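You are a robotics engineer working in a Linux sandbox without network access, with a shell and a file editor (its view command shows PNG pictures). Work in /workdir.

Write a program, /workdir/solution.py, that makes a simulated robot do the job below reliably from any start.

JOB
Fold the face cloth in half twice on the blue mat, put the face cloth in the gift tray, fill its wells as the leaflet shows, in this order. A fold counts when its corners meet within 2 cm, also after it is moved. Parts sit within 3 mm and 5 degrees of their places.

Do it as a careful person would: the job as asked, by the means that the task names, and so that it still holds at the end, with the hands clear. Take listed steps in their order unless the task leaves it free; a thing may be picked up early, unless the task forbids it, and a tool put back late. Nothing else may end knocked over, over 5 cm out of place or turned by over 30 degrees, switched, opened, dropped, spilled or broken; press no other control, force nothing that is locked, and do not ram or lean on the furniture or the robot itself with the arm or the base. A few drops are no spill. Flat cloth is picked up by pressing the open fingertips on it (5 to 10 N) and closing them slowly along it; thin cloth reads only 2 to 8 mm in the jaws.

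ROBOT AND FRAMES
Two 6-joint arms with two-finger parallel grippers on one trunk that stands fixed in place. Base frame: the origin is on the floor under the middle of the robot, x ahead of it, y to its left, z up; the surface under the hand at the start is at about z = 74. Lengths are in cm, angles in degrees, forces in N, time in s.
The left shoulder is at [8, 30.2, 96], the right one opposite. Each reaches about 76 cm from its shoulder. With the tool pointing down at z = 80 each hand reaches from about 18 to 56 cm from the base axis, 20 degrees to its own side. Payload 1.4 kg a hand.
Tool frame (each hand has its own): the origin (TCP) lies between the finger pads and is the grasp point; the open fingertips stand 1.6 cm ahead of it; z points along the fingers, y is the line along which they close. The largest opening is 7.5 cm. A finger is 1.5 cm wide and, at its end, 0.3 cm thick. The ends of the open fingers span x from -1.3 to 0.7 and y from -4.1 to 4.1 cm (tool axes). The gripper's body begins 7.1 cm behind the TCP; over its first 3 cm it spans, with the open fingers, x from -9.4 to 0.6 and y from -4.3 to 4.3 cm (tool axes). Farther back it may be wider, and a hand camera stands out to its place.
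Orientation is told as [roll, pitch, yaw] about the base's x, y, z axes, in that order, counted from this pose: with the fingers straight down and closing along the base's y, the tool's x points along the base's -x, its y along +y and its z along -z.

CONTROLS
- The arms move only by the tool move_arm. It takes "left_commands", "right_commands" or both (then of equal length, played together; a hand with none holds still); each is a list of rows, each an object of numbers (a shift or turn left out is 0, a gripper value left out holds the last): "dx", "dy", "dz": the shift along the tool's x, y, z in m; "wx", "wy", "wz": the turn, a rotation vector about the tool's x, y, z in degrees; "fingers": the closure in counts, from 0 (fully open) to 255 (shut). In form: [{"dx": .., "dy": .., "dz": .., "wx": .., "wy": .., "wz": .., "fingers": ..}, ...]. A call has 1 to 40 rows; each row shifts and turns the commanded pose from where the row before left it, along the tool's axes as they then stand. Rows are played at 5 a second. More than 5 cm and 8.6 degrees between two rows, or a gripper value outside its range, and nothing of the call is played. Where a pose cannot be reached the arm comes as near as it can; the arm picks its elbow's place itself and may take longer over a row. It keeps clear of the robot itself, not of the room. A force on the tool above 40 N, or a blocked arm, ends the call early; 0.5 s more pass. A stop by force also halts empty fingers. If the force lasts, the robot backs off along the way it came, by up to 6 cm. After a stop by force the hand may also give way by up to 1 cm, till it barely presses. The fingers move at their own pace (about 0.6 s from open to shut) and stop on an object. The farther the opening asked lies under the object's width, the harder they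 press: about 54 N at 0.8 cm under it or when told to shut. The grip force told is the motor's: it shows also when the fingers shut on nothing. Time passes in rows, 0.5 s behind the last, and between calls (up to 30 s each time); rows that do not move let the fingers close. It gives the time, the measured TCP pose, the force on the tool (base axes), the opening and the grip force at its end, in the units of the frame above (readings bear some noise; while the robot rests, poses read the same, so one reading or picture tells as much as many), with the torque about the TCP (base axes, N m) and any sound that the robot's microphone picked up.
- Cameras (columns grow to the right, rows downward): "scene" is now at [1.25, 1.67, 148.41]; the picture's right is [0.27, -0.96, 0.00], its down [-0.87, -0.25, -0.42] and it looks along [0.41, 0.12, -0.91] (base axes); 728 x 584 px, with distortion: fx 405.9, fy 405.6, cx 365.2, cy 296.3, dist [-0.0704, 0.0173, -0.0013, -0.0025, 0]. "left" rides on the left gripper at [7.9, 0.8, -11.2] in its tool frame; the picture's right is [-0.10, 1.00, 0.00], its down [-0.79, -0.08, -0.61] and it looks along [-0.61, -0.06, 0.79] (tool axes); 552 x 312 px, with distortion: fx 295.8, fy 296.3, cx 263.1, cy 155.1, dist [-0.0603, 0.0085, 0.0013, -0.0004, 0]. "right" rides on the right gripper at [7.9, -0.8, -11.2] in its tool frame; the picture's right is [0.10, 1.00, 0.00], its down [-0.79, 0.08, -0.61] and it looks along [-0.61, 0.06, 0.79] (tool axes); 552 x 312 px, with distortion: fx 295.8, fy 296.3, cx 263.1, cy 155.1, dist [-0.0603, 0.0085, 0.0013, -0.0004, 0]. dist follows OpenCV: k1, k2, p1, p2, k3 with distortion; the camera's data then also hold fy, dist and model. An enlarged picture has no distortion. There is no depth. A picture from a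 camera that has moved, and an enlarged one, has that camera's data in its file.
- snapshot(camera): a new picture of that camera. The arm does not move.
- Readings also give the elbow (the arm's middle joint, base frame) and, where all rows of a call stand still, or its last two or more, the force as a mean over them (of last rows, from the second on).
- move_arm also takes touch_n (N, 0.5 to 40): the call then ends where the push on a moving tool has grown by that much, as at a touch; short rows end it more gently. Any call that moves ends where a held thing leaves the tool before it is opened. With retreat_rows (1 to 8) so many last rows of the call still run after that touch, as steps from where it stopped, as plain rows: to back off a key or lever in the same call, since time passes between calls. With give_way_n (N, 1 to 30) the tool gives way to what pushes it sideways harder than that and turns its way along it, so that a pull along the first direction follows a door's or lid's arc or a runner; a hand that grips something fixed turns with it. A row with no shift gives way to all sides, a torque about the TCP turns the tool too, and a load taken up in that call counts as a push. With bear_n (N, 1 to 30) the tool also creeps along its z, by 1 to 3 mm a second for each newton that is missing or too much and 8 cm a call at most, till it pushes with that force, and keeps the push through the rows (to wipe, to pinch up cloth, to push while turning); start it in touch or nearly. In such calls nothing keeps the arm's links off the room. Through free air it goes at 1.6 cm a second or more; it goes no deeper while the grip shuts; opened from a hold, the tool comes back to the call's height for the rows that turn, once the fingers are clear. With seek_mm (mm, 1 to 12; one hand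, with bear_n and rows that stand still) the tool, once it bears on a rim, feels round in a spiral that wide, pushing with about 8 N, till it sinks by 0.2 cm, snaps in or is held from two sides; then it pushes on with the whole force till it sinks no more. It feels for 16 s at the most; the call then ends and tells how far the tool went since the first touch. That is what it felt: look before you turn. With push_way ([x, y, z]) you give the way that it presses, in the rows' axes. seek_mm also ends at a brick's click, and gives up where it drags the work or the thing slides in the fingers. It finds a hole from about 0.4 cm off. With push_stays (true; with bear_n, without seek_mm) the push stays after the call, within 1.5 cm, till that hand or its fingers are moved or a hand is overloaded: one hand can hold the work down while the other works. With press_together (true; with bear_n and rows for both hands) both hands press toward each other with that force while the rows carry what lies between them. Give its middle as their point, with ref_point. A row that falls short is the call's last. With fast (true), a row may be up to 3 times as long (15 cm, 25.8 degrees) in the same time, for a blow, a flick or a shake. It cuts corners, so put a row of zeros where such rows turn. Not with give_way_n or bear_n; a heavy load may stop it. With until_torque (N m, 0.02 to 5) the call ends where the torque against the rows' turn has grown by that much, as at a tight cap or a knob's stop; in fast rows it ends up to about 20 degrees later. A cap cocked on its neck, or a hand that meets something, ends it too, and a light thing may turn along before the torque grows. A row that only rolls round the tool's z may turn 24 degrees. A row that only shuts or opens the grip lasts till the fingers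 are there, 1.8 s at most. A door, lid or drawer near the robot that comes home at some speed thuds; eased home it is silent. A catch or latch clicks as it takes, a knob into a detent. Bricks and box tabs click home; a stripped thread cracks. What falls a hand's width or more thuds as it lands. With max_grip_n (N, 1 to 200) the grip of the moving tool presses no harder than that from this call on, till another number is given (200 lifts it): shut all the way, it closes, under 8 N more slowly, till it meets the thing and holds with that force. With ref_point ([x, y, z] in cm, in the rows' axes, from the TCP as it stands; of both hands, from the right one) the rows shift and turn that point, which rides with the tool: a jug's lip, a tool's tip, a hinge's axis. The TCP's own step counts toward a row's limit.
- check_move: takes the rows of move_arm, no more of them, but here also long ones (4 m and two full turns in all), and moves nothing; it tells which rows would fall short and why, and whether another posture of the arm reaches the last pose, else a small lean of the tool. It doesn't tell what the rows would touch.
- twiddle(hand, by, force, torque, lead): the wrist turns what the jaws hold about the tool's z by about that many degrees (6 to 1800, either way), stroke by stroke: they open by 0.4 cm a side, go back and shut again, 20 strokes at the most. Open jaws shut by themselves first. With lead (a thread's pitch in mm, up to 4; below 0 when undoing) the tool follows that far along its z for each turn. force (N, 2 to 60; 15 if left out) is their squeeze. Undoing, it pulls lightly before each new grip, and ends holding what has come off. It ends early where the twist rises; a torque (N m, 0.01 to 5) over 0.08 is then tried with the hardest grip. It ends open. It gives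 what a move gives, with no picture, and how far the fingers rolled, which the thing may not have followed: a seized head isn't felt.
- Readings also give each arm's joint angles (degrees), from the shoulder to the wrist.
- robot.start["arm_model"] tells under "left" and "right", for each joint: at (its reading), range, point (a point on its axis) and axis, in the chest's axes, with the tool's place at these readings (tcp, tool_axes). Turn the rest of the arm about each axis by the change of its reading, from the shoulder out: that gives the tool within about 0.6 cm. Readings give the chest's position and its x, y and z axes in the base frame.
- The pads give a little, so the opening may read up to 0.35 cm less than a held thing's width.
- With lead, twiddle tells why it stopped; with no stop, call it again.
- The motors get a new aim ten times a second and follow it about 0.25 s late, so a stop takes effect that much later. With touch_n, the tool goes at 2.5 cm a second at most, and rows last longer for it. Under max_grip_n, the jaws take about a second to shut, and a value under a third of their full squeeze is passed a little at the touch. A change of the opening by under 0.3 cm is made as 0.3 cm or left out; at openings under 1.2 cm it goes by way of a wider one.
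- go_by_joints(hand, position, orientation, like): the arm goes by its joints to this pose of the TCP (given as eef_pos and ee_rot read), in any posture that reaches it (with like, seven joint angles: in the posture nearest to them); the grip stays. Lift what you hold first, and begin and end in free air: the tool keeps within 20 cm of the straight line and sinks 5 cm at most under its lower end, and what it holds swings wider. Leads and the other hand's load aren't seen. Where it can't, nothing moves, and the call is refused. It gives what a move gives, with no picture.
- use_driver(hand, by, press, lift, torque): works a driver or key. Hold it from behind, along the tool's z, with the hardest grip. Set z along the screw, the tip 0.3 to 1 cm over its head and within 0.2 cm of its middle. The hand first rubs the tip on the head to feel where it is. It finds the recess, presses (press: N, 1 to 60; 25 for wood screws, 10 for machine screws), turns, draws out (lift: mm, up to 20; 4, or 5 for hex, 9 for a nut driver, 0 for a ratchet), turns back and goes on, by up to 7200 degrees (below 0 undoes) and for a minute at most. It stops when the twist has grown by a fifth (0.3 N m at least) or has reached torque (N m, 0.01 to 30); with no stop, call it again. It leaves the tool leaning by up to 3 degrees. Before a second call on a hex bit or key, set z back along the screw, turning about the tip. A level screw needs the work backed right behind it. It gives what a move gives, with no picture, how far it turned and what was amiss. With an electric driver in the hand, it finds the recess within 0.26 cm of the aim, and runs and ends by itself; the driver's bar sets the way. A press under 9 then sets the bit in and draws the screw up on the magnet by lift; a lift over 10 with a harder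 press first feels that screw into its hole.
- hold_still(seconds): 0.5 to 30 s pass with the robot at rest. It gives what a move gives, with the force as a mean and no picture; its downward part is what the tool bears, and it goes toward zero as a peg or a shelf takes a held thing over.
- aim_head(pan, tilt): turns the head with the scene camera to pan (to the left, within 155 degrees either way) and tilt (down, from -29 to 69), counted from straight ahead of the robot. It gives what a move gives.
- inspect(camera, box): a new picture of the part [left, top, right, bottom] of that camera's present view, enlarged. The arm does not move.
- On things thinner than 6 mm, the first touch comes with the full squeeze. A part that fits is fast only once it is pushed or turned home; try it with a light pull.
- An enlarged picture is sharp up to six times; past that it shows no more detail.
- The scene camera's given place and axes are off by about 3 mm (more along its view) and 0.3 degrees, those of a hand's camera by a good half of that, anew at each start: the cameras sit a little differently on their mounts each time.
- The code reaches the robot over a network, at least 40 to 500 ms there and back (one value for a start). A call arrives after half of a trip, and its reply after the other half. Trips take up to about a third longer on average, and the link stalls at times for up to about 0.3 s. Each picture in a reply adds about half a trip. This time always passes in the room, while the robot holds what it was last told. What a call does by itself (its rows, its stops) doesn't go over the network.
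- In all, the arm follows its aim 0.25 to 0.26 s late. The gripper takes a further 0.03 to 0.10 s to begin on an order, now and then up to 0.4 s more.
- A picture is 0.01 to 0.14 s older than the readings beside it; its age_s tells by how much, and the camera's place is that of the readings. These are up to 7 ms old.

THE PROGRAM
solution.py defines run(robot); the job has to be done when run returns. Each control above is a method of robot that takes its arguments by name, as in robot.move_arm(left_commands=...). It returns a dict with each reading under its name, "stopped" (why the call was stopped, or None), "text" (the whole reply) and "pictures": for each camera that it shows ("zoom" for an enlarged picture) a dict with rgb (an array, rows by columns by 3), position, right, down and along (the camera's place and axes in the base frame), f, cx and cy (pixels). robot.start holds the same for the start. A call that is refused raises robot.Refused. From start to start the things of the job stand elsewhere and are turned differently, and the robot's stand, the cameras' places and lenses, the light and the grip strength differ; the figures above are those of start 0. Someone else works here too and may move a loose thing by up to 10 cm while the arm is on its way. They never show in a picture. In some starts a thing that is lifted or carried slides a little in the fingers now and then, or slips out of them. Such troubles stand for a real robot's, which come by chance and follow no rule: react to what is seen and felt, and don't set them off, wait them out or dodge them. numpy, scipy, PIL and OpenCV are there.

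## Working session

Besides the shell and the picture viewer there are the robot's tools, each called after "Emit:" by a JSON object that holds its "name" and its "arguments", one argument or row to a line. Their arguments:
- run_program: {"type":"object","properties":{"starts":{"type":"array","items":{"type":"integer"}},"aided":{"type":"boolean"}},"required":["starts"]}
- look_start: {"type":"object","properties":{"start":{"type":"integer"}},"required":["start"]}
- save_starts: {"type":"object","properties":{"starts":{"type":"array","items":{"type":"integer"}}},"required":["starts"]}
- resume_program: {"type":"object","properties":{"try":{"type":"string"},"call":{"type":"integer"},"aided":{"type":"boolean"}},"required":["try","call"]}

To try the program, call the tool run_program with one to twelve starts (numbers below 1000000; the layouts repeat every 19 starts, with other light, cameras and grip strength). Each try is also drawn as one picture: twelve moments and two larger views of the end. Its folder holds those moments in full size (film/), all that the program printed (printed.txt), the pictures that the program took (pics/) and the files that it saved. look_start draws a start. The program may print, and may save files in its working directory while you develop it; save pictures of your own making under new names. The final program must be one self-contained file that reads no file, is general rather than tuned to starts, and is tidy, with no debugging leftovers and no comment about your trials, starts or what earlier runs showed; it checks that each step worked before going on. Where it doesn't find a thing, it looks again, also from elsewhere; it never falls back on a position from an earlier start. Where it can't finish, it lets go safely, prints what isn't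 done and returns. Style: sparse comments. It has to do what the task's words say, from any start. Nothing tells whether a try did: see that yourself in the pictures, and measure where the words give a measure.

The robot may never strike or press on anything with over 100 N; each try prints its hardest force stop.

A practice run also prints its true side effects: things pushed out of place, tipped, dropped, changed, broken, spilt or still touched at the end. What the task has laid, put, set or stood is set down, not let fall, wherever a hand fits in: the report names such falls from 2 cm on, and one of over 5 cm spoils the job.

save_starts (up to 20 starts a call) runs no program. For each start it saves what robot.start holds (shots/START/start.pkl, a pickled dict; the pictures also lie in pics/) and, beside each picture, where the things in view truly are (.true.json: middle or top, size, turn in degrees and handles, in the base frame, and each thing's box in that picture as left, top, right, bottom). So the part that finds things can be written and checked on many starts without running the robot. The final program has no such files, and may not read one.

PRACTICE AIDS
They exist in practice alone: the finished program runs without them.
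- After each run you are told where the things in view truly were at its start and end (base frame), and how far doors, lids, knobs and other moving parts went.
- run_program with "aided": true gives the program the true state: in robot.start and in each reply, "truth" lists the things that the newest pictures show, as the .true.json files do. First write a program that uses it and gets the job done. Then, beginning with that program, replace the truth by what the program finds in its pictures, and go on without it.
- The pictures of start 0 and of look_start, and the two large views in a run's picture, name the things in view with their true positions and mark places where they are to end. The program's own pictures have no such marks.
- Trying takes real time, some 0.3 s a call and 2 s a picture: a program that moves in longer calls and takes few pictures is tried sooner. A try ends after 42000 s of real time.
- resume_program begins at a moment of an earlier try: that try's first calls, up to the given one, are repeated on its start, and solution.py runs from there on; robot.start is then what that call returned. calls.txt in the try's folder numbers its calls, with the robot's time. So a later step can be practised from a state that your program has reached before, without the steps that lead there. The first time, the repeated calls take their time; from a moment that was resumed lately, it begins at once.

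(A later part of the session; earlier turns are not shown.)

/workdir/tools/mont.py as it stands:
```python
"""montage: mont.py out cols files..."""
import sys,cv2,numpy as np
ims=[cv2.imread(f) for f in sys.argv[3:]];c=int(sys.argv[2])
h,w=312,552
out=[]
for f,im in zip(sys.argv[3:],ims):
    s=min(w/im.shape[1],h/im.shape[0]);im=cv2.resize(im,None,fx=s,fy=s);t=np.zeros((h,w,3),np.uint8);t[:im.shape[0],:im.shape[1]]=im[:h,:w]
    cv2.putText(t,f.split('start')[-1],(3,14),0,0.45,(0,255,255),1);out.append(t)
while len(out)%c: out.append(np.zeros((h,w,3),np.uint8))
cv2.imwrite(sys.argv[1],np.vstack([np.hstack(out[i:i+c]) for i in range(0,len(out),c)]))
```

```bash
cd /workdir && cat tools/t67.py && cat tools/t111.py && python3 tools/t67.py data/r040_311 | head -40; ls data | sed 's/_[0-9]*$//' | sort | uniq -c | grep r0
```

```text
"""corners in the fold's own axes after each call of the second fold"""
import sys,re,pickle,numpy as np
for r in sys.argv[1:]:
    L=open('/workdir/'+r+'/log.txt').read().split('\n')
    st={}
    with open('/workdir/'+r+'/state.pkl','rb') as f:
        while True:
            try: st.update(pickle.load(f))
            except EOFError: break
    _,ahead,side=list(st.values())[0]
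    i=[k for k,l in enumerate(L) if '== fold_once' in l][0];j=[k for k,l in enumerate(L) if '== fold_twice' in l][0]
    a=np.radians(ahead);M=np.array([[np.cos(a),np.sin(a)],[side*np.sin(a),-side*np.cos(a)]])
    C=lambda l:np.array(eval(re.search(r'\[\[.*\]\]',l)[0]))
    c0=C(L[i]);u=c0[:,:2]@M.T;order=np.lexsort((c0[:,2],u[:,1]<u[:,1].mean()));order=order[[0,1,3,2]];o=c0[order[0],:2]
    print('#',r,'side',side,order)
    for l in L[i:j+1]:
        m=re.search(r' (\d+r) .*?([lr])\[([-\d. ]+)\] e(\[.*?\]) Fz(\S+) o(\S+)',l)
        if 'shortfall' in l and '<' in l or 'sighted' in l: print('     ',l[10:60])
        if '[[' in l and m and 'quad' not in l:
            c=C(l)[order];p=np.array(m[3].split(),float)
            print(m[1].rjust(3),m[2],'(%.1f %.1f %.1f)'%(*(M@(p[:2]-o)),p[2]-74),'o'+m[6],*('%d(%.1f %.1f %.1f)'%(k,*(M@(q[:2]-o)),q[2]-74) for k,q in zip((1,2,3,0),c)),re.search(r't(\d+\.\d)',l)[0])
"""second fold: what the landing goes with"""
import sys,glob,subprocess,re,numpy as np
np.set_printoptions(precision=2,suppress=True,linewidth=200)
g=lambda l:np.array(re.findall(r'\((\S+) (\S+) (\S+)\)',l),float)
rows=[]
for r in sorted(sum((glob.glob('data/r%s_*'%n) for n in sys.argv[1:]),[])):
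    L=subprocess.run(['python3','tools/t67.py',r],capture_output=True,text=True).stdout.strip().split('\n')
    L=[l for l in L[1:] if re.match(r' ?\d+r',l)]
    o=[float(re.search(r' o(\S+)',l)[1]) for l in L]
    p=[n for n,l in enumerate(L) if l.startswith('10r') and o[n]<1.5 and o[n-1]>4][-1]
    k=[n for n in range(p,len(L)) if o[n]>4][0]
    hov,a,b,up,c,d,e=g(L[p-3]),g(L[p-1]),g(L[p]),g(L[p+1]),g(L[k-1]),g(L[k]),g(L[-1])
    err=(e[3,1]+e[4,1]-e[1,1]-e[2,1])/2
    if not .55<o[p+1]<.8: continue
    rows.append(dict(run=int(r[6:9]),err=err,zc=a[0,2],zp=b[0,2],zr=c[0,2],dz=c[0,2]-a[0,2],dzp=c[0,2]-b[0,2],o=o[p+1],o0=o[p],slide=b[0,1]-a[0,1],miss=a[0,1]-hov[0,1],
      sumhd=(c[0,1]-c[2,1])+(a[0,1]+2.43-a[4,1]),difhd=(c[0,1]-c[2,1])-(a[0,1]+2.43-a[4,1]),apos=a[0,0]-a[4,0],aland=c[0,0]-c[1,0],drag=b[2,1]-a[2,1],asideP=a[3,1]-a[4,1],asideR=a[2,1]-a[1,1],
      len=a[1,1]-a[4,1],z3=c[3,2]-c[0,2],z0=c[4,2]-c[0,2],held=c[3,1]-c[2,1],c3=b[3,1]-b[0,1],c0=b[4,1]-b[0,1],z2=c[2,2]))
K=list(rows[0]);X=np.array([[r[k] for k in K] for r in rows])
for n in set(X[:,0]): m=X[:,0]==n;X[m,1:]-=X[m,1:].mean(0)
print(len(X),'sd err %.2f'%X[:,1].std())
for i,k in enumerate(K[2:],2): print(k.ljust(7),'mean %.2f sd %.2f r %.2f slope %.2f'%(np.mean([r[k] for r in rows]),X[:,i].std(),np.corrcoef(X[:,1],X[:,i])[0,1],np.polyfit(X[:,i],X[:,1],1)[0]))
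import pickle;pickle.dump((K,X),open('data/t111.pkl','wb'))
# data/r040_311 side 1 [1 2 3 0]
 1r l (-36.6 -59.0 25.3) o5.25 1(0.0 0.0 0.4) 2(0.4 0.5 1.9) 3(-0.1 -26.8 1.3) 0(-0.1 -27.5 0.3) t75.9
20r l (4.6 -25.5 6.0) o5.25 1(0.0 0.0 0.4) 2(0.4 0.5 1.9) 3(-0.1 -26.8 1.3) 0(-0.1 -27.5 0.3) t75.9
          sighted left 1.06 [32.6 27.4 74. ] -91 lean 0
 1r l (4.7 -26.6 3.3) o5.25 1(0.0 0.0 0.4) 2(0.4 0.5 1.9) 3(-0.1 -26.8 1.3) 0(-0.1 -27.5 0.3) t75.9
 1r l (4.6 -26.6 3.1) o5.25 1(0.0 0.0 0.4) 2(0.4 0.5 1.9) 3(-0.1 -26.8 1.3) 0(-0.1 -27.5 0.3) t75.9
 1r l (4.7 -26.6 3.1) o5.25 1(0.0 0.0 0.4) 2(0.4 0.5 1.9) 3(-0.1 -26.8 1.3) 0(-0.1 -27.5 0.3) t75.9
 7r l (4.6 -26.6 2.6) o5.25 1(0.0 0.0 0.4) 2(0.4 0.5 1.9) 3(-0.1 -26.8 1.3) 0(-0.1 -27.5 0.3) t75.9
 7r l (4.6 -26.6 1.2) o5.25 1(0.0 0.0 0.4) 2(0.4 0.5 1.9) 3(0.1 -26.8 1.3) 0(-0.1 -27.5 0.3) t75.9
10r l (4.5 -24.3 1.4) o0.85 1(0.1 -0.1 0.4) 2(0.4 0.5 1.9) 3(0.9 -24.6 4.4) 0(1.4 -26.6 0.8) t78.4
 1r l (4.6 -24.1 2.5) o0.72 1(0.1 -0.1 0.4) 2(0.4 0.5 1.9) 3(0.5 -23.7 5.2) 0(1.5 -26.2 1.5) t79.2
 4r l (4.6 -19.7 5.5) o0.72 1(0.1 -0.1 0.4) 2(0.4 0.5 1.9) 3(0.3 -18.5 7.9) 0(1.4 -21.9 4.7) t81.9
11r l (4.9 -5.6 7.8) o0.70 1(0.1 -0.1 0.4) 2(0.4 0.5 1.9) 3(0.6 -3.4 9.1) 0(0.8 -7.6 7.3) t83.3
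 4r l (5.0 -2.3 5.2) o0.70 1(-0.0 -0.1 0.4) 2(0.3 0.5 1.8) 3(0.7 -0.2 6.5) 0(1.0 -4.4 4.7) t81.3
 1r l (4.6 -2.9 5.2) o0.70 1(-0.0 -0.1 0.4) 2(0.3 0.5 1.8) 3(0.3 -0.6 6.4) 0(0.4 -4.8 4.6) t81.0
 1r l (4.7 -2.8 5.4) o0.70 1(-0.0 -0.1 0.4) 2(0.3 0.5 1.8) 3(0.4 -0.6 6.7) 0(0.6 -4.8 4.9) t81.2
 1r l (4.6 -2.5 4.8) o0.70 1(-0.0 -0.1 0.4) 2(0.3 0.5 1.7) 3(0.5 -0.2 6.0) 0(0.7 -4.6 4.3) t80.7
 1r l (4.7 -2.4 4.7) o4.30 1(-0.0 -0.1 0.4) 2(0.2 0.5 1.7) 3(0.2 0.8 4.9) 0(-0.1 -1.0 5.1) t79.2
11r l (4.5 4.3 10.4) o4.30 1(0.1 -0.1 0.3) 2(0.1 0.6 0.8) 3(0.0 2.3 1.6) 0(-0.3 1.0 2.7) t77.3
34r l (-37.3 -58.6 25.4) o4.30 1(0.1 -0.1 0.3) 2(0.1 0.6 0.8) 3(0.0 2.3 1.6) 0(-0.3 1.0 2.7) t77.3
      1 r022
      1 r023
      1 r025
      6 r026
      6 r027
     12 r028
      6 r029
      6 r030
      6 r031
     12 r032
     12 r033
     12 r034
     12 r035
     12 r036
     12 r037
      6 r038
     12 r039
     12 r040
```

```bash
cd /workdir && cat exp/log.py exp/full.py exp/cloth.py tools/full.sh tools/keep.sh tools/res.sh; cat tools/t76.py
```

```text
import pickle, time, traceback
np.set_printoptions(precision=1, suppress=True, linewidth=200)
TRAYS = {0: [43.5, -9.1], 1: [34.8, -13.6], 2: [33.3, 1.6], 3: [38.1, -16.0], 4: [35.0, -18.1], 5: [38.8, -7.8], 6: [37.2, -21.2], 7: [36.2, -16.1], 8: [38.7, -21.5], 9: [35.4, -2.5], 10: [47.1, -3.0], 11: [32.5, -17.3], 12: [42.7, 0.9], 13: [35.2, -19.8], 14: [35.6, -18.7], 15: [36.8, -6.4], 16: [33.3, -14.8], 17: [33.2, -5.3], 18: [35.6, -12.1]}
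ARM_MODEL = {'left': {'at': [-7.2, 15.17, 0.0, 92.04, 72.65, 90.25, -7.48], 'range': [[-148.0, 173.0], [-88.0, 118.0], [0.0, 0.0], [2.0, 175.0], [-88.0, 88.0], [2.0, 178.0], [-118.0, 118.0]], 'point': [[6.0, 30.0, -4.09], [7.98, 30.25, 0.0], [7.98, 30.25, 0.0], [14.84, 31.11, 25.48], [39.82, 34.27, 23.96], [43.76, 34.77, 16.57], [39.85, 34.29, 13.03]], 'axis': [[0.0, 0.0, -1.0], [-0.1253, 0.9921, 0.0], [0.0, 0.0, 0.0], [-0.1253, 0.9921, 0.0], [-0.1253, 0.9921, 0.0], [0.9921, 0.1253, 0.0025], [-0.0019, -0.0046, 1.0]], 'slides': [False, False, False, False, False, False, False], 'tcp': [35.47, 34.37, -0.08], 'tool_axes': [[-1.0, 0.0049, -0.0019], [0.0049, 1.0, 0.0046], [0.0019, 0.0046, -1.0]]}, 'right': {'at': [49.86, 28.6, 0.0, 73.27, 77.72, 89.64, 49.62], 'range': [[-148.0, 173.0], [-88.0, 118.0], [0.0, 0.0], [2.0, 175.0], [-88.0, 88.0], [2.0, 178.0], [-118.0, 118.0]], 'point': [[6.0, -30.0, -4.09], [7.29, -28.47, 0.0], [7.29, -28.47, 0.0], [15.43, -18.81, 23.18], [31.68, 0.46, 24.01], [34.27, 3.52, 16.64], [31.72, 0.54, 13.08]], 'axis': [[0.0, 0.0, 1.0], [-0.7645, 0.6446, 0.0], [0.0, 0.0, 0.0], [-0.7645, 0.6446, 0.0], [-0.7645, 0.6446, 0.0], [-0.6446, -0.7645, -0.0072], [-0.0001, 0.0096, -1.0]], 'slides': [False, False, False, False, False, False, False], 'tcp': [27.32, 0.64, -0.01], 'tool_axes': [[-1.0, -0.0042, 0.0001], [-0.0042, 0.9999, 0.0096], [-0.0001, 0.0096, -1.0]]}}
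T0, STATE, LOG = time.time(), {'time': 0, 'truth': {}}, []


def log(*a):
    with open('log.txt', 'a') as f:
        print('%4.0f/%4.0f' % (STATE['time'], time.time() - T0), *a, file=f)


def remember(reply):
    STATE['time'], STATE['reply'] = reply.get('time', STATE['time']), reply
    for t in reply.get('truth', []):
        if 'centre' in t:
            STATE['truth'][t['name']] = dict(t, time=STATE['time'])


def cloth():
    t = STATE['truth'].get('face cloth')
    return '' if not t else str(t['own_corners']).replace(', ', ',') + ' o%.2f t%.1f' % (t['lies_open'], t['top_z']) + ' (old)' * (t['time'] < STATE['time'] - 1)


def mismatch():
    t = STATE['truth'].get('face cloth')
    if not t:
        return ''
    c = np.array(t['own_corners'])[:, :2]
    return ' '.join('%d%d:%.1f' % (i, j, dist(c[i], c[j])) for i, j in ((0, 3), (1, 2), (0, 1), (2, 3), (0, 2), (1, 3)) if dist(c[i], c[j]) < 12)


_note, _play = Body.note, Body.play


def note(self, reply):
    remember(reply)
    return _note(self, reply)


def play(self, rows, may_stop=False, **options):
    try:
        return _play(self, rows, may_stop, **options)
    finally:
        r = STATE['reply']
        log('  ', '%dr' % max(map(len, rows.values())), *(k for k in options if k != 'push_way'), r['stopped'] or '',
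            *('%s%s e%s Fz%.0f o%.2f' % (h.name[0], h.p, (10 * (h.p - h.aim[0])).round().astype(int), r[h.name + '_force'][2], h.opening) for h in rows),
            cloth() if STATE.get('cloth') else '')
        if r['stopped'] or any('out of reach' in k for k in r):
            log('TEXT', r['text'].replace('\n', ' | ')[:900])


Body.note, Body.play = note, play


def traced(cls, *names):
    for name in names:
        def wrapper(self, *a, _f=getattr(cls, name), _n=name, **k):
            log('>', _n)
            out = _f(self, *a, **k)
            if out is not None:
                log('<', _n, str(out).replace('\n', '')[:200])
            return out
        setattr(cls, name, wrapper)


def layout(robot):
    remember(robot.start)
    robot.start.setdefault('arm_model', ARM_MODEL)
    t = STATE['truth'].get('gift tray')
    return min(TRAYS, key=lambda n: dist(TRAYS[n], t['centre'][:2])) if t else -1


def rel(ahead):
    c = np.array(STATE['truth']['face cloth']['own_corners'])[:, :2]
    M = np.array([way(ahead), way(ahead + 90)])[:, :2]
    pairs = [(i, j) for i in range(4) for j in range(i) if dist(c[i], c[j]) < 12]
    return ' '.join('%d-%d(%.1f %.1f)' % (i, j, *(M @ (c[i] - c[j]))) for i, j in pairs if i + j != 2 and i + j != 4) + ' max %.1f' % max([dist(c[i], c[j]) for i, j in pairs] or [99])

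traced(Folder, 'pinch', 'plan_drag', 'laid_corners', 'quad', 'corner_leads', 'unmoved', 'plan_spread', 'back_off')
traced(Worker, 'tray_moved')
traced(Packer, 'try_well', 'back_off')
_fw = fit_wooden


def fit_wooden(view, thing, reaches, hidden=None):
    out = _fw(view, thing, reaches, hidden)
    if reaches[0] == 10:
        log('    wood', type(thing).__name__, thing.pose, '%.2f' % out)
    return out


def dump(w, f):
    pickle.dump({'%.1f' % STATE['time']: ([h.fault.tolist() for h in w.hands], f.ahead, f.side)}, open('state.pkl', 'ab'))


def after(cls, name, then):
    def wrapper(self, *a, _f=getattr(cls, name), **k):
        STATE['good'] = a[0].name if name == 'pack' else STATE.get('good')
        out = _f(self, *a, **k)
        then(self, *a)
        return out
    setattr(cls, name, wrapper)


def cloth_step(name):
    def then(f):
        f.worker.snap()
        dump(f.worker, f)
        if 'face cloth' in STATE['truth']:
            log('==', name, cloth(), f.side, rel(f.ahead))
    after(Folder, name, then)


for _n in ('fold_once', 'fold_twice', 'to_tray'):
    cloth_step(_n)
after(Packer, 'pack', lambda k, g: log('==', g.name, true_good(g.name)))
after(Worker, 'get_ready', lambda w: (log('== ready', *[(len(h.looks), h.fault[:6]) for h in w.hands], *['%s %.2f' % (n, f.score) for n, f in w.found.items()]), STATE.update(cloth=1)))
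_sighted = Folder.sighted


def sighted(self, hold, height):
    out = _sighted(self, hold, height)
    log('    sighted', hold.hand.name, 'none' if out is hold else '%.2f' % ((out.edge - hold.edge) @ -way(hold.inward)), hold.edge, '%.0f' % hold.inward, 'lean', hold.lean)
    return out


Folder.sighted = sighted
_onto = Folder.onto_end


def onto_end(self, hold, corner):
    out = _onto(self, hold, corner)
    log('    onto_end %.2f' % ((out.edge - hold.edge) @ way(hold.inward)))
    return out


Folder.onto_end = onto_end
traced(Folder, 'put_back')
_bear = Packer.bear


def bear(self, hand, force, rows, **k):
    g = hand.load.good
    if force == 5 and NAMES[g.name] in STATE['truth']:
        t, tr = STATE['truth'][NAMES[g.name]], STATE['truth']['gift tray']
        off = np.array(t['centre']) - tr['centre'] - turn(UP, tr['yaw'] + 90) @ at(TRUE_WELL[g.name], 0)
        log('    AIM', g.name, hand.name, 'lean', hand.load.lean, 'w', hand.load.width, (10 * off @ turn(UP, heading(-hand.R[:, 0]))).round()[:2])
    return _bear(self, hand, force, rows, **k)


Packer.bear = bear
_run = run


def run(robot):
    log('layout', layout(robot))
    try:
        _run(robot)
    except Exception as e:
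        log(traceback.format_exc())
        print(repr(e))
    robot.aim_head(pan=0, tilt=58)
    t = STATE['truth'].get('gift tray')
    if t:
        w = Body(robot)
        w.zoom(w.snap(), np.array(t['centre']) + grid((-17, 17), (-17, 17), [0]))
        log('== end', *[n + ' ' + true_good(n).split('WELL')[-1] for n in NAMES], _cloth(), rel(0))


def _run(robot):
    w = Worker(robot)
    f = Folder(w)
    w.get_ready()
    f.fold_and_pack()
#!/bin/bash
# whole program + logging -> solution.py
cd /workdir; cat src/*.py exp/log.py exp/glog.py exp/full.py "$@" > solution.py; python3 -m py_compile solution.py && wc -l solution.py; python3 -m pyflakes solution.py 2>/dev/null | head
#!/bin/bash
# keep.sh RUN: copy logs and pkls
cd /workdir; for d in runs/$1_start*; do n=${d##*start}; mkdir -p data/r$1_$n; cp $d/log.txt $d/*.pkl data/r$1_$n/ 2>/dev/null; done
#!/bin/bash
# res.sh TRY DUMPINDEX 'dict(...)' exp
cd /workdir; python3 - "$@" <<'Q' > exp/_r.py
import sys,pickle
a=sys.argv;f=open('runs/%s/state.pkl'%a[1],'rb')
for _ in range(int(a[2])+1): d=list(pickle.load(f).values())[0]
print('\nSAVED=',repr(([[round(x,4) for x in f] for f in d[0]],float(d[1]),int(d[2]))));print('VAR=',a[3]);print(open(a[4]).read())
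Q
tools/mk.sh exp/glog.py exp/_r.py
"""corner offsets (a, b) relative to corner 1 on the mat after fold 2 and in the tray after letting go; tuning"""
import sys,re,pickle,glob,numpy as np
np.set_printoptions(precision=2,suppress=True,linewidth=200)
def load(r):
    L=open(r+'/log.txt').read().split('\n')
    st={}
    with open(r+'/state.pkl','rb') as f:
        while True:
            try: st.update(pickle.load(f))
            except EOFError: break
    _,ahead,side=list(st.values())[0]
    C=lambda l:np.array(eval(re.search(r'\[\[.*\]\]',l)[0]))
    i=[k for k,l in enumerate(L) if '== fold_twice' in l][0];j=[k for k,l in enumerate(L) if '== to_tray' in l][0]
    a=np.radians(ahead);M=np.array([[np.cos(a),np.sin(a)],[side*np.sin(a),-side*np.cos(a)]])
    c0=C([l for l in L if '== fold_once' in l][0]);u=c0[:,:2]@M.T;order=np.lexsort((c0[:,2],u[:,1]<u[:,1].mean()));order=order[[0,1,3,2]]
    one=c0[order][:,:2]@M.T
    mat=C(L[i])[order][:,:2]@M.T
    rows=[l for l in L[i:j] if re.search(r' \d+r .*\[\[',l)]
    k=[n for n,l in enumerate(rows) if re.search(r' [78]r .* o[4567]\.\d\d',l) and 'bear_n' not in l][-1]
    # heading of the lay-down from the hand's motion
    P=lambda l:np.array(re.search(r'[lr]\[([-\d. ]+)\] e',l)[1].split(),float)
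    m=[l for l in L[i:j+1] if '## laid' in l]
    if m:
        d={int(a):(float(b),float(c)) for a,b,c in re.findall(r'(\d)\((\S+) (\S+) \S+\)',m[0])}
        tray=np.array([d[o] for o in order])*[1,-side]
    else:
        v=P(rows[k-5])[:2]-P(rows[k-1])[:2];an=np.arctan2(v[1],v[0])
        tray=C(rows[k+1])[order][:,:2]@np.array([[np.cos(an),np.sin(an)],[side*np.sin(an),-side*np.cos(an)]]).T
    return np.r_[one[1]-one[0],one[2]-one[3]],mat-mat[0],tray-tray[0]
def mx(c): return np.linalg.norm(c[...,:,None,:]-c[...,None,:,:],axis=-1).max((-1,-2))
if __name__=='__main__':
    D={}
    for r in sorted(sum((glob.glob('/workdir/data/r%s_*'%n) for n in sys.argv[1:]),[])):
        try: D[r[-7:]]=load(r)
        except Exception as e: print(r,repr(e));continue
        o,m,t=D[r[-7:]];print(r[-7:],'one',o,'mat',m[1:].ravel().round(1),'%.1f'%mx(m),'d',(t-m)[1:].ravel().round(1),'%.1f'%mx(t))
    last=[k for k in D if k[:3]==sys.argv[-1]]
    mats=np.array([D[k][1] for k in last]);ds=np.array([v[2]-v[1] for v in D.values()])
    print('mat',mats.mean(0)[1:].ravel(),mats.std(0)[1:].ravel());print('d',ds.mean(0)[1:].ravel(),ds.std(0)[1:].ravel())
    def sh(s): return np.array([[0,0],[s[0],s[2]],[s[1]+s[3],s[4]-s[2]],[s[3],s[4]]])
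    rng=np.random.default_rng(0);noise=rng.normal(0,0.12,(len(mats),len(ds),4,2))
    def cost(s):
        m=mats[:,None]+sh(s)+noise;v=np.maximum(mx(m),mx(m+ds[None]))
        return (1/(1+np.exp(-(v-1.9)/0.12))).mean(),(v>2).mean(),np.median(v)
    from scipy.optimize import minimize
    print('now',cost(np.zeros(5)));r=minimize(lambda s:cost(s)[0],np.zeros(5),method='Powell');print('static lead, moving lead, aside, end shift, end run',r.x,cost(r.x))
```

```bash
cd /workdir && python3 tools/t111.py 036 037 038 039 040 && cat tools/t78.py | head -30 && python3 tools/t78.py 037 039 040 2>&1 | head -50
```

```text
47 sd err 0.51
zc      mean 1.56 sd 0.22 r -0.40 slope -0.93
zp      mean 1.78 sd 0.22 r -0.45 slope -1.05
zr      mean 4.57 sd 0.09 r -0.03 slope -0.15
dz      mean 3.01 sd 0.25 r 0.34 slope 0.69
dzp     mean 2.79 sd 0.25 r 0.38 slope 0.77
o       mean 0.68 sd 0.05 r 0.34 slope 3.63
o0      mean 0.79 sd 0.05 r 0.23 slope 2.16
slide   mean 2.19 sd 0.13 r 0.21 slope 0.81
miss    mean 0.02 sd 0.06 r 0.01 slope 0.08
sumhd   mean 0.75 sd 0.82 r -0.17 slope -0.11
difhd   mean -6.80 sd 0.23 r 0.12 slope 0.26
apos    mean 3.91 sd 0.46 r -0.41 slope -0.46
aland   mean 4.02 sd 0.45 r -0.20 slope -0.23
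drag    mean -0.20 sd 0.12 r -0.08 slope -0.31
asideP  mean 1.31 sd 0.35 r -0.40 slope -0.58
asideR  mean 0.96 sd 0.33 r 0.28 slope 0.44
len     mean 27.45 sd 0.18 r -0.39 slope -1.13
z3      mean 0.66 sd 0.55 r 0.43 slope 0.40
z0      mean -0.17 sd 0.58 r 0.11 slope 0.09
held    mean -1.65 sd 0.91 r 0.10 slope 0.05
c3      mean -0.81 sd 0.84 r -0.09 slope -0.05
c0      mean -2.29 sd 0.80 r 0.23 slope 0.15
z2      mean 1.66 sd 0.22 r -0.16 slope -0.38
"""second fold: flap and landing"""
import sys,glob,subprocess,re,numpy as np
np.set_printoptions(precision=1,suppress=True,linewidth=200)
g=lambda l:np.array(re.findall(r'\((\S+) (\S+) (\S+)\)',l),float)
for r in sorted(sum((glob.glob('data/r%s_*'%n) for n in sys.argv[1:]),[])):
    L=subprocess.run(['python3','tools/t67.py',r],capture_output=True,text=True).stdout.strip().split('\n')
    side=L[0].split()[3];S=[l for l in L if 'sighted' in l];L=[l for l in L[1:] if re.match(r' ?\d+r',l)]
    o=[float(re.search(r' o(\S+)',l)[1]) for l in L]
    p=[n for n,l in enumerate(L) if l.startswith('10r') and o[n]<1.5 and o[n-1]>4][-1]
    k=[n for n in range(p,len(L)) if o[n]>4][0]
    a,b,c,d,e=g(L[p-1]),g(L[p]),g(L[k-1]),g(L[k]),g(L[-1])
    raw=open(r+'/log.txt').read();raw=raw[raw.index('== fold_once'):raw.index('== fold_twice')]
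    s=re.findall(r'sighted \w+ (\S+) .* lean (\S+)',raw);on=re.search(r'onto_end (\S+)',raw)
    print(r[-7:],side.rjust(2),L[0][4],'lean',s[-1][1].rjust(3),'n',len(s),'sight',s[-1][0].rjust(5),'depth %.1f'%(a[0,1]+2.43-a[4,1]),'flap %.1f'%(27.7-(b[1,1]-b[0,1]-0.35)),'drag %4.1f'%(b[1,1]-a[1,1]),'o%.2f'%o[p+1],
      'onto',on[1].rjust(5) if on else '','hand %.1f z%.1f'%(c[0,1]-c[2,1],c[0,2]),'held %4.1f %4.1f'%tuple(c[3:,1]-c[0,1]),'open %4.1f %4.1f'%tuple(d[3:,1]-c[0,1]),'land %.1f %.1f'%tuple(e[3:,1]-c[0,1]),'err %4.1f'%((e[3,1]+e[4,1]-e[1,1]-e[2,1])/2),'sum %.1f'%(e[3,1]-e[4,1]+e[2,1]-e[1,1]),L[-1][-5:])
037_247  1 l lean   0 n 1 sight  1.26 depth 4.5 flap 4.9 drag -0.3 o0.65 onto -0.25 hand -2.6 z4.5 held  1.1 -3.1 open  2.2  0.8 land 3.1 2.1 err  0.6 sum 2.2 t77.0
037_248  1 l lean   0 n 1 sight  0.38 depth 3.4 flap 4.0 drag -0.1 o0.70 onto  0.22 hand -3.4 z4.6 held  2.5 -1.9 open  3.7  2.0 land 4.9 3.8 err  1.5 sum 2.1 t77.1
037_249  1 l lean   0 n 1 sight  0.64 depth 3.6 flap 4.2 drag -0.2 o0.74 onto  0.05 hand -3.3 z4.5 held  1.9 -2.5 open  3.0  2.0 land 3.8 2.7 err  0.5 sum 2.4 t76.9
037_251  1 l lean  15 n 1 sight  0.51 depth 3.8 flap 4.4 drag -0.3 o0.70 onto  0.12 hand -2.6 z4.6 held  1.4 -3.1 open  2.4  1.0 land 3.2 2.5 err  0.7 sum 1.7 t77.3
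037_253  1 l lean   0 n 1 sight  0.80 depth 3.2 flap 3.8 drag  0.0 o1.00 onto  0.09 hand -3.4 z4.5 held -0.1 -1.1 open  3.1  1.4 land 3.7 2.2 err -0.1 sum 2.5 t77.0
037_255  1 l lean  15 n 1 sight  0.39 depth 3.7 flap 4.2 drag -0.1 o0.62 onto -0.10 hand -3.3 z4.7 held  2.3 -2.4 open  3.6  1.9 land 4.5 3.1 err  0.9 sum 2.3 t77.1
037_256  1 l lean   0 n 1 sight  1.02 depth 3.0 flap 3.6 drag -0.2 o0.65 onto -0.05 hand -3.7 z4.5 held  2.6 -1.7 open  3.5  1.6 land 4.7 3.1 err  0.5 sum 2.3 t77.0
037_257  1 l lean   0 n 1 sight  1.13 depth 4.0 flap 4.4 drag -0.4 o0.70 onto -0.16 hand -2.8 z4.6 held  1.2 -3.0 open  2.5  1.1 land 3.4 2.4 err  0.7 sum 2.4 t76.9
037_259  1 l lean   0 n 1 sight  0.90 depth 3.1 flap 3.6 drag -0.1 o0.65 onto  0.17 hand -3.5 z4.6 held  1.7 -2.0 open  2.8  1.7 land 3.3 2.9 err  0.4 sum 2.0 t77.0
037_260  1 l lean   0 n 1 sight  0.37 depth 4.0 flap 4.4 drag -0.2 o0.62 onto  0.62 hand -2.7 z4.5 held  1.2 -2.4 open  2.3  1.3 land 2.9 2.1 err  0.1 sum 1.2 t77.1
037_261  1 l lean   0 n 1 sight  0.53 depth 3.3 flap 3.8 drag -0.1 o0.72 onto  0.10 hand -3.6 z4.6 held  2.1 -1.7 open  3.1  2.0 land 3.9 3.2 err  0.4 sum 1.9 t77.2
037_265  1 l lean   0 n 1 sight  0.10 depth 4.0 flap 4.6 drag  0.0 o0.93 onto  0.46 hand -2.8 z4.7 held -0.1 -1.3 open  2.6  1.5 land 3.3 2.0 err  0.1 sum 2.1 t77.2
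039_286  1 l lean   0 n 1 sight  0.73 depth 4.2 flap 4.9 drag -0.3 o0.68 onto -0.24 hand -2.9 z4.5 held  2.1 -2.5 open  3.1  1.1 land 4.3 3.3 err  1.4 sum 2.0 t77.1
039_288  1 l lean  15 n 1 sight  0.57 depth 4.3 flap 4.7 drag -0.1 o0.71 onto  0.22 hand -2.9 z4.4 held  1.3 -3.5 open  2.2  0.9 land 3.1 2.3 err  0.5 sum 2.3 t77.0
039_291  1 l lean   0 n 1 sight  0.73 depth 3.6 flap 4.2 drag -0.1 o0.74 onto  0.29 hand -3.0 z4.5 held  1.7  0.5 open  3.4  2.6 land 4.2 3.2 err  1.2 sum 2.0 t77.1
039_293  1 l lean  15 n 1 sight  0.55 depth 3.1 flap 3.7 drag  0.0 o0.73 onto  0.56 hand -3.5 z4.5 held  2.1 -1.9 open  3.4  1.9 land 4.3 3.4 err  0.8 sum 2.1 t77.1
039_294  1 l lean   0 n 1 sight  0.95 depth 3.1 flap 4.0 drag -0.3 o0.73 onto -0.38 hand -3.4 z4.7 held  2.0 -2.1 open  3.2  1.5 land 4.5 3.0 err  0.7 sum 2.5 t77.3
039_295  1 l lean   0 n 1 sight  0.24 depth 3.3 flap 3.6 drag -0.2 o0.69 onto  0.02 hand -3.9 z4.5 held  1.8 -2.7 open  3.0  2.1 land 3.4 2.7 err -0.5 sum 1.7 t76.9
039_296  1 l lean   0 n 1 sight  0.51 depth 4.1 flap 4.4 drag  0.0 o0.72 onto  0.18 hand -2.9 z4.5 held  1.3 -2.4 open  2.7  1.3 land 3.3 2.3 err  0.2 sum 1.8 t77.1
039_298  1 l lean   0 n 1 sight  0.45 depth 4.3 flap 4.7 drag  0.0 o0.74 onto  0.36 hand -2.7 z4.7 held  0.4 -2.8 open  1.5  0.7 land 2.0 1.6 err -0.3 sum 1.4 t77.0
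039_300  1 l lean   0 n 1 sight  0.93 depth 3.4 flap 3.9 drag -0.1 o0.73 onto  0.12 hand -3.7 z4.5 held  2.4  1.5 open  3.6  2.5 land 4.1 3.0 err  0.3 sum 2.2 t77.0
039_301  1 l lean   0 n 1 sight  0.53 depth 4.2 flap 4.6 drag  0.0 o0.85 onto  0.25 hand -2.9 z4.5 held  0.1 -2.6 open  2.6  1.3 land 3.7 2.1 err  0.4 sum 2.6 t77.1
039_302 -1 l lean   0 n 1 sight -0.22 depth 3.9 flap 4.3 drag -0.4 o0.64 onto  0.15 hand -2.7 z4.4 held  2.1 -2.9 open  2.9  1.2 land 3.2 2.6 err  0.6 sum 1.7 t77.6
039_303  1 l lean -15 n 3 sight  0.30 depth 4.0 flap 4.0 drag  0.0 o0.48 onto  0.32 hand -3.6 z4.7 held  2.5 -0.9 open  2.9  0.1 land 3.2 0.5 err -1.4 sum 3.6 t78.1
040_304  1 l lean   0 n 2 sight  0.20 depth 3.9 flap 5.4 drag  0.0 o0.76 onto  0.64 hand -3.0 z4.8 held -0.5 -1.7 open  2.5  0.1 land 4.9 3.8 err  1.8 sum 1.9 t77.1
040_305  1 l lean   0 n 1 sight -0.05 depth 4.2 flap 4.6 drag  0.0 o0.81 onto  0.57 hand -2.5 z4.3 held  0.7  0.4 open  2.9  1.2 land 4.1 1.5 err  0.5 sum 3.0 t77.6
040_306  1 l lean   0 n 1 sight  0.51 depth 4.1 flap 4.6 drag -0.1 o0.59 onto  0.34 hand -2.9 z4.6 held  1.7 -1.8 open  2.5  1.3 land 3.5 2.8 err  0.5 sum 1.4 t77.0
040_307  1 l lean   0 n 1 sight  0.61 depth 4.1 flap 4.6 drag -0.2 o0.63 onto  0.35 hand -2.3 z4.8 held  0.6 -2.4 open  2.1  0.6 land 3.0 2.1 err  0.8 sum 1.9 t77.1
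040_308  1 l lean  15 n 1 sight  0.89 depth 3.5 flap 4.2 drag  0.0 o0.66 onto  0.37 hand -2.8 z4.6 held  1.3 -2.7 open  2.4  1.4 land 3.1 2.5 err  0.3 sum 1.4 t77.1
040_309  1 l lean   0 n 1 sight  0.79 depth 4.0 flap 4.2 drag  0.0 o0.84 onto  0.20 hand -2.7 z4.7 held  1.4 -1.0 open  2.6  0.8 land 3.2 1.7 err -0.2 sum 1.7 t77.5
040_310  1 l lean   0 n 1 sight  0.82 depth 2.9 flap 3.4 drag  0.0 o0.60 onto  0.10 hand -3.9 z4.7 held  2.6 -2.1 open  4.1  2.8 land 4.8 3.4 err  0.5 sum 2.1 t77.1
040_311  1 l lean   0 n 1 sight  1.06 depth 3.3 flap 3.9 drag -0.1 o0.72 onto  0.45 hand -3.0 z4.8 held  2.3 -2.1 open  3.3  1.5 land 4.8 3.5 err  1.4 sum 2.0 t77.3
040_312  1 l lean  15 n 1 sight  0.65 depth 3.6 flap 4.2 drag  0.0 o0.86 onto  0.78 hand -2.4 z4.5 held  0.7 -0.8 open  2.5  1.4 land 2.8 1.8 err  0.2 sum 1.8 t77.2
040_313  1 l lean   0 n 1 sight  1.01 depth 3.5 flap 4.1 drag -0.1 o0.70 onto  0.26 hand -2.8 z4.5 held  2.4 -2.4 open  3.3  1.6 land 4.6 3.3 err  1.5 sum 2.1 t77.1
040_314  1 l lean   0 n 1 sight  0.65 depth 3.8 flap 4.1 drag -0.2 o0.65 onto  0.37 hand -2.9 z4.5 held  1.5 -2.6 open  2.4  1.7 land 3.1 2.7 err  0.0 sum 0.7 t76.9
040_321  1 l lean   0 n 1 sight  1.17 depth 3.1 flap 3.6 drag -0.1 o0.68 onto  0.21 hand -3.2 z4.5 held  1.2 -0.2 open  3.3  2.3 land 3.9 2.6 err  0.3 sum 2.1 t77.6
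```

```bash
cd /workdir && python3 tools/t76.py 035 037 039 2>&1 | cut -c1-170
```

```text
035_209 one [ 0.8  1.4 -0.1  1.3] mat [0.6 1.3 0.  1.1 0.2 0.1] 1.4 d [-0.2 -0.5 -0.9 -1.4 -0.8 -1.6] 2.6
035_210 one [ 0.76  0.85 -0.44  0.93] mat [ 0.5  0.8 -0.4  1.8 -0.1  0.8] 1.9 d [-0.3 -0.2 -0.7 -0.9 -0.6 -1.1] 1.4
035_211 one [ 0.66  1.03 -0.15  1.19] mat [ 0.6  1.  -0.1  0.8  0.2  0.2] 1.2 d [-0.3 -0.5 -0.3 -0.7 -0.4 -0.9] 1.3
035_213 one [ 0.35  0.53 -0.08  0.9 ] mat [ 0.1  0.5 -0.7  0.4 -0.5 -0.4] 1.1 d [ 0.1 -0.4 -0.2 -0.8 -0.3 -1.1] 1.9
035_215 one [-0.   0.7 -0.2  0.6] mat [-0.4  0.7 -0.8  1.  -0.6 -0.3] 1.3 d [ 0.  -0.4  0.2 -0.4  0.  -0.6] 1.5
035_217 one [ 0.72  0.88 -0.38  0.71] mat [0.3 0.9 0.4 1.6 1.  0.4] 1.6 d [-0.  -0.2 -0.  -0.7 -0.3 -0.9] 1.4
035_219 one [0.78 0.92 0.08 1.  ] mat [ 0.5  0.9 -0.   0.8 -0.4 -0.3] 1.5 d [-0.4 -0.5 -0.7 -0.9 -0.1 -0.4] 1.2
035_220 one [ 0.33  0.63 -0.05  0.51] mat [-0.   0.7 -2.6  0.6 -3.2 -2.9] 4.8 d [ 0.1 -0.8 -0.  -1.6  0.9 -1.7] 5.1
035_222 one [ 0.35  0.24 -0.06  0.82] mat [ 0.2  0.3 -0.4 -0.  -0.1 -1.1] 1.4 d [-0.1 -0.4  0.1 -0.4  0.  -0.5] 1.6
035_223 one [ 0.7   1.2  -0.4   1.28] mat [ 0.4  1.2 -0.1  0.9  0.5  0.2] 1.2 d [ 0.2 -0.1 -0.1 -0.3 -0.1 -0.4] 1.3
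035_225 one [-0.32  0.59 -0.12  0.6 ] mat [-0.8  0.6 -0.3  0.8 -0.4 -0.6] 1.4 d [ 0.6  0.   0.2  0.   0.6 -0.2] 1.6
035_227 one [ 0.26  0.66 -0.1   0.44] mat [-0.4  0.6 -0.   1.6 -0.8 -0.2] 1.9 d [ 0.4 -0.4  0.2 -0.5  0.5 -0.9] 2.3
037_247 one [ 0.37  1.31 -0.14  1.4 ] mat [-0.   1.2  0.2  1.7  0.5  0.7] 1.7 d [ 0.1 -0.2  0.2 -0.6  0.3 -0.5] 1.2
037_248 one [ 0.34  1.09 -0.36  1.11] mat [-0.2  1.  -0.   2.5  0.1  1.4] 2.5 d [ 0.2 -0.   0.3 -0.4  0.6 -0.6] 2.1
037_249 one [0.63 1.34 0.13 1.31] mat [ 0.3  1.3 -0.3  1.7 -0.3  0.6] 1.7 d [-0.4 -0.5 -0.5 -1.  -0.3 -1. ] 1.4
037_251 one [ 0.22  0.92 -0.83  1.43] mat [-0.2  1.  -0.4  1.5  0.5  0.8] 1.5 d [ 0.1 -0.3  0.1 -0.6 -0.3 -0.7] 0.9
037_253 one [0.25 1.18 0.1  0.79] mat [-0.2  1.  -0.5  1.2  0.3 -0.3] 1.7 d [ 0.2 -0.1  0.3 -0.2 -0.  -0.2] 1.5
037_255 one [ 0.27  1.01 -0.25  1.49] mat [-0.3  0.9  0.   2.   0.2  0.6] 2.0 d [ 0.4 -0.3  0.7 -0.3  0.9 -0.4] 1.9
037_256 one [ 0.14  1.01 -0.16  0.89] mat [-0.4  0.7 -0.   1.7 -0.   0.1] 1.7 d [ 0.9  0.4  0.7 -0.1  1.2  0. ] 1.7
037_257 one [ 0.46  1.45 -0.15  1.49] mat [ 0.1  1.4 -0.3  1.9  0.   0.9] 1.9 d [ 0.7 -0.1  0.7 -0.2  0.6 -0.5] 1.7
037_259 one [0.92 1.69 0.   1.73] mat [ 0.8  1.6 -0.2  1.4  0.   1. ] 1.8 d [ 0.5 -0.1  0.4 -0.3  0.3 -0.3] 2.0
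037_260 one [ 0.35  0.41 -0.52  1.24] mat [ 0.   0.4 -0.8  0.7 -0.3 -0.1] 1.1 d [ 0.2 -0.5 -0.1 -1.  -0.3 -1. ] 1.2
037_261 one [ 0.73  1.28 -0.07  1.4 ] mat [0.3 1.2 0.  1.4 0.2 0.7] 1.4 d [ 0.1  0.  -0.  -0.2  0.2 -0.5] 1.3
037_265 one [ 0.4   0.83 -0.11  0.85] mat [-0.1  0.8 -0.1  1.2  0.3 -0.1] 1.3 d [ 0.5 -0.2  0.7 -0.3  0.6 -0.6] 1.6
/workdir/data/r039_286 IndexError('list index out of range')
039_288 one [ 0.38  1.46 -0.52  1.48] mat [ 0.1  1.5 -0.1  1.6  0.1  0.8] 1.6 d [ 0.3 -0.   0.5 -0.4  0.9 -0.4] 1.5
039_291 one [ 0.36  1.15 -0.29  0.99] mat [-0.2  1.1 -0.5  2.3 -0.4  1.2] 2.3 d [-0.  -0.6  0.  -0.5 -0.1 -0.7] 1.8
039_293 one [ 0.53  1.19 -0.16  1.3 ] mat [ 0.1  1.2 -0.7  1.9 -0.6  1. ] 2.1 d [ 0.  -0.5 -0.3 -0.7 -0.2 -0.8] 1.6
039_294 one [0.28 1.1  0.08 1.2 ] mat [-0.1  1.   0.3  2.  -0.   0.5] 2.0 d [ 0.1 -0.5 -0.  -0.7  0.1 -0.9] 1.6
039_295 one [ 0.35  0.92 -0.07  1.4 ] mat [-0.1  1.  -0.7  0.4 -0.7 -0.3] 1.5 d [ 0.2 -0.2 -0.3 -0.1 -0.2 -0.1] 1.6
039_296 one [ 0.51  0.77 -0.2   1.09] mat [ 0.1  0.8 -0.7  1.1 -0.5  0.1] 1.4 d [ 0.5  0.2  0.2  0.2  0.1 -0. ] 1.4
039_298 one [ 0.73  1.07 -0.21  1.47] mat [ 0.4  1.  -0.7  0.4 -0.5  0. ] 1.4 d [ 0.  -0.1 -0.2 -0.2 -0.  -0.5] 1.7
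039_300 one [ 0.5  1.1 -0.2  1.3] mat [ 0.1  1.1 -0.6  1.4 -0.2  0.3] 1.5 d [ 0.5 -0.2  0.9 -0.5  0.6 -0.5] 1.1
039_301 one [0.06 0.9  0.06 1.  ] mat [-0.3  1.   0.   1.7  0.2  0.1] 1.7 d [ 0.4 -0.2  0.4 -0.3  0.7 -0.8] 2.1
039_302 one [ 0.97  1.03 -0.44  1.29] mat [ 0.9  1.1 -0.1  1.5  0.3  0.9] 1.5 d [-0.6  0.3 -1.  -0.1 -1.4 -0.3] 1.8
039_303 one [ 0.18  0.98 -0.08  1.23] mat [-0.1  0.8 -0.6  0.4 -0.  -2.3] 3.2 d [ 0.5 -0.1  1.  -0.   0.6  0.6] 2.5
mat [ 0.08  1.05 -0.42  1.34 -0.22  0.2 ] [0.31 0.18 0.35 0.65 0.33 0.93]
d [ 0.16 -0.23  0.06 -0.48  0.12 -0.6 ] [0.32 0.26 0.47 0.38 0.54 0.43]
now (np.float64(0.4998451863798156), np.float64(0.3974025974025974), np.float64(1.9000982230164498))
static lead, moving lead, aside, end shift, end run [-0.38  0.19  0.05  0.05 -0.2 ] (np.float64(0.41556432355111533), np.float64(0.2883116883116883), np.float64(1.7955420
```

```bash
cd /workdir && cat tools/t109.py | head -30; python3 tools/t109.py 040_311 040_313 040_314 040_308 039_295 039_286 2>&1 | tail -3
```

```text
"""paths of the hand pictures at onto_end"""
import sys,re,glob;sys.path.insert(0,'/workdir/tools')
from lib import timed_pics
def onto_pic(run):
    r=run.replace('_','_start');L=open('/workdir/data/r%s/log.txt'%run).read().split('\n')
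    t=float([l for l in L if 'onto_end' in l][-1].split('/')[0])
    return min(((abs(a-t),f) for a,f in timed_pics(r) if 'left' in f or 'right' in f))[1]
if __name__=='__main__':
    print(*[onto_pic(r) for r in sys.argv[1:]])
/workdir/runs/040_start311/pics/111_left.png /workdir/runs/040_start313/pics/108_left.png /workdir/runs/040_start314/pics/115_left.png /workdir/runs/040_start308/pics/133_left.png /workdir/runs/039_start295/pics/115_left.png /workdir/runs/039_start286/pics/130_left.png
```

```bash
cd /workdir && python3 tools/mont.py pics/a.png 2 $(python3 tools/t109.py 040_311 040_313 040_314 040_308 039_295 039_286); sed -n 1,187p src/c_motion.py
```

```text
class Mishap(Exception):
    """A step did not work."""


def persist(step, back_off, done, most):
    """Repeats a step until the work is done, and backs off after each mishap."""
    mishap = None
    for _ in range(most):
        try:
            if mishap:
                print('Trying again, as %s.' % mishap)
                back_off()
            mishap = None
            step()
        except Mishap as raised:
            mishap = raised
        if done():
            return
    raise mishap or Mishap('the tries ran out')


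class Hand:
    """One arm. Its joints read with constant errors, which are learnt from its camera's pictures of the tray."""
    # Joint offsets, turn and shift of the arm's base, turn and shift of the camera's mount.
    FAULT_SPREAD = np.array([0.6, 0.6, 0.7, 2.5, 2.5, 3.0] + [0.3] * 3 + [0.5] * 3 + [0.2] * 6)
    PLAY = np.array([0.25] * 3 + [0.1] * 3)

    def __init__(self, name, start):
        self.name, self.side = name, 1 if name == 'left' else -1
        self.kin = Kinematics(start['arm_model'][name], np.array(start['chest position'], float))
        self.fault, self.looks, self.load = np.zeros(18), [], None
        self.read(start)
        self.resync()
        self.width = self.opening

    def forget(self):
        self.fault, self.looks = np.zeros(18), []
        self.p, self.R = self.reading
        self.resync()

    def read(self, reply):
        self.reading = np.array(reply[self.name + '_eef_pos'], float), from_rpy(reply[self.name + '_ee_rot'])
        self.opening, self.grip = float(reply[self.name + '_opening']), float(reply[self.name + '_gripper_force'])
        self.p, self.R = self.true(*self.reading, self.fault)

    def resync(self):
        self.order, self.aim = self.reading, (self.p, self.R)

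    def true(self, p, R, fault):
        """Where the tool truly is when it is read at this pose."""
        _, points, axes = self.kin.chain(p, R)
        spins = [axis * offset for axis, offset in zip(axes, fault)]
        for point, spin in zip(points[::-1] + [at((40, 0), MAT_Z)], spins[::-1] + [fault[6:9]]):
            Q = from_rotvec(spin)
            p, R = point + apply(Q, p - point), Q @ R
        return p + fault[9:12], R

    def told(self, p, R, rounds=4):
        """The pose to ask for, to get the tool truly to this one."""
        q, Q = p, R
        for _ in range(rounds):
            a, A = self.true(q, Q, self.fault)
            q, Q = q + p - a, R @ A.swapaxes(-1, -2) @ Q
        return q, Q

    def margin(self, p, R):
        return self.kin.margin(*self.told(p, R, 1))

    def camera(self, mount, reading, fault):
        p, R = self.true(*reading, fault)
        return p + R @ (mount[0] + fault[15:]), R @ from_rotvec(fault[12:15]) @ mount[1]

    def learn(self, view, covariance):
        """Takes in a picture whose camera has been put in its true place."""
        def misses(fault):
            found = [fault / self.FAULT_SPREAD]
            for view, weight in self.looks:
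                p, R = self.camera(view.mount, view.reading, fault)
                found.append(weight @ np.r_[to_rotvec(R @ view.R.T), p - view.pos])
            return np.concatenate(found)
        self.looks.append((view, np.linalg.cholesky(np.linalg.inv(covariance + np.diag(self.PLAY ** 2))).T))
        self.fault = least_squares(misses, self.fault, loss='soft_l1', f_scale=2, diff_step=1e-4, max_nfev=8).x
        self.p, self.R = self.true(*self.reading, self.fault)
        self.aim = self.true(*self.order, self.fault)

    def rows_to(self, order, count, width):
        (start, axes), rows = self.order, []
        whole = to_rotvec(axes.T @ order[1])
        for share in np.arange(1, count + 1) / count:
            p, R = self.order
            q, Q = self.kin.within_reach(start + (order[0] - start) * share, axes @ from_rotvec(whole * share))
            shift, spin = R.T @ (q - p), to_rotvec(R.T @ Q)
            shift, spin = (v * min(1, most / (np.linalg.norm(v) + 1e-9)) for v, most in ((shift, 4.95), (spin, 8.5)))
            rows.append(dict(zip(('dx', 'dy', 'dz', 'wx', 'wy', 'wz'), np.r_[(shift / 100).round(5), spin.round(2)].tolist())))
            if width != self.width:
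                rows[-1]['fingers'] = counts(self.width + (width - self.width) * share)
            self.order = p + R @ shift, R @ from_rotvec(spin)
        self.width = width
        return rows


def counts(width):
    return int(round(255 * (1 - np.clip(width, 0, 7.5) / 7.5)))


class Body:
    """The robot's calls, in true poses."""

    def __init__(self, robot):
        self.robot = robot
        self.hands = self.left, self.right = Hand('left', robot.start), Hand('right', robot.start)

    def note(self, reply):
        for hand in self.hands:
            if hand.name + '_eef_pos' in reply:
                hand.read(reply)
        return reply

    def play(self, rows, may_stop=False, **options):
        for first in range(0, max(map(len, rows.values())), 40):
            commands = {hand.name + '_commands': some[first:first + 40] for hand, some in rows.items()}
            try:
                reply = self.note(self.robot.move_arm(**commands, **options))
            except self.robot.Refused as refusal:
                reply = {'stopped': 'a move was refused: %s' % refusal}
            stop = reply['stopped'] or next((key for key in reply if 'out of reach' in key), None)
            if stop or 'bear_n' in options:
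                for hand in rows:
                    hand.resync()
            if stop and not may_stop:
                raise Mishap(stop)
            if stop:
                return stop

    def move(self, paths, step=4.3, spin=7.5, **options):
        """Straight lines through {hand: [(place, axes), ...]}, the hands in step; a third entry is the opening."""
        rows = {hand: [] for hand in paths}
        for goals in zip(*paths.values()):
            orders = [hand.told(np.asarray(goal[0], float), goal[1]) for hand, goal in zip(paths, goals)]
            count = max(max(dist(p, hand.order[0]) / step, np.linalg.norm(to_rotvec(hand.order[1].T @ R)) / spin)
                        for hand, (p, R) in zip(paths, orders))
            for hand, goal, order in zip(paths, goals, orders):
                rows[hand] += hand.rows_to(order, max(1, int(np.ceil(count))), goal[2] if len(goal) > 2 else hand.width)
                hand.aim = np.asarray(goal[0], float), goal[1]
        return self.play(rows, **options)

    def go(self, hand, p, R=None, **options):
        return self.move({hand: [(p, hand.aim[1] if R is None else R)]}, **options)

    def stay(self, hand, count, **options):
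        return self.play({hand: [{'dx': 0.0}] * count}, **options)

    def hold_still(self, seconds):
        self.note(self.robot.hold_still(seconds=seconds))

    def jaws(self, hands, width, **options):
        for hand in hands:
            hand.width = width
        return self.play({hand: [{'fingers': counts(width)}] for hand in hands}, **options)

    def settle(self, hands, within=0.12, rounds=3):
        """Makes up for what the soft joints leave the tools short of their aims."""
        aims = {hand: [hand.aim] for hand in hands}
        for _ in range(rounds):
            if all(dist(hand.p, hand.aim[0]) < within for hand in hands):
                break
            for hand in hands:
                hand.resync()
            self.move(aims)

    def snap(self, hand=None):
        camera = hand.name if hand else 'scene'
        view = View(self.note(self.robot.snapshot(camera=camera))['pictures'][camera])
        if hand:
            p, R = view.reading = hand.reading
            view.mount = R.T @ (view.pos - p), R.T @ view.R
            view.pos, view.R = hand.camera(view.mount, view.reading, hand.fault)
        return view

    def zoom(self, view, points, pad=6):
        px = view.project(np.reshape(points, (-1, 3)))
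        lo = np.clip(px.min(0) - pad, 0, [view.w - 20, view.h - 20])
        hi = np.clip(px.max(0) + pad, lo + 19, [view.w - 1, view.h - 1])
        box = [int(lo[0]), int(lo[1]), int(hi[0]), int(hi[1])]
        return View(self.note(self.robot.inspect(camera='scene', box=box))['pictures']['zoom'])
```

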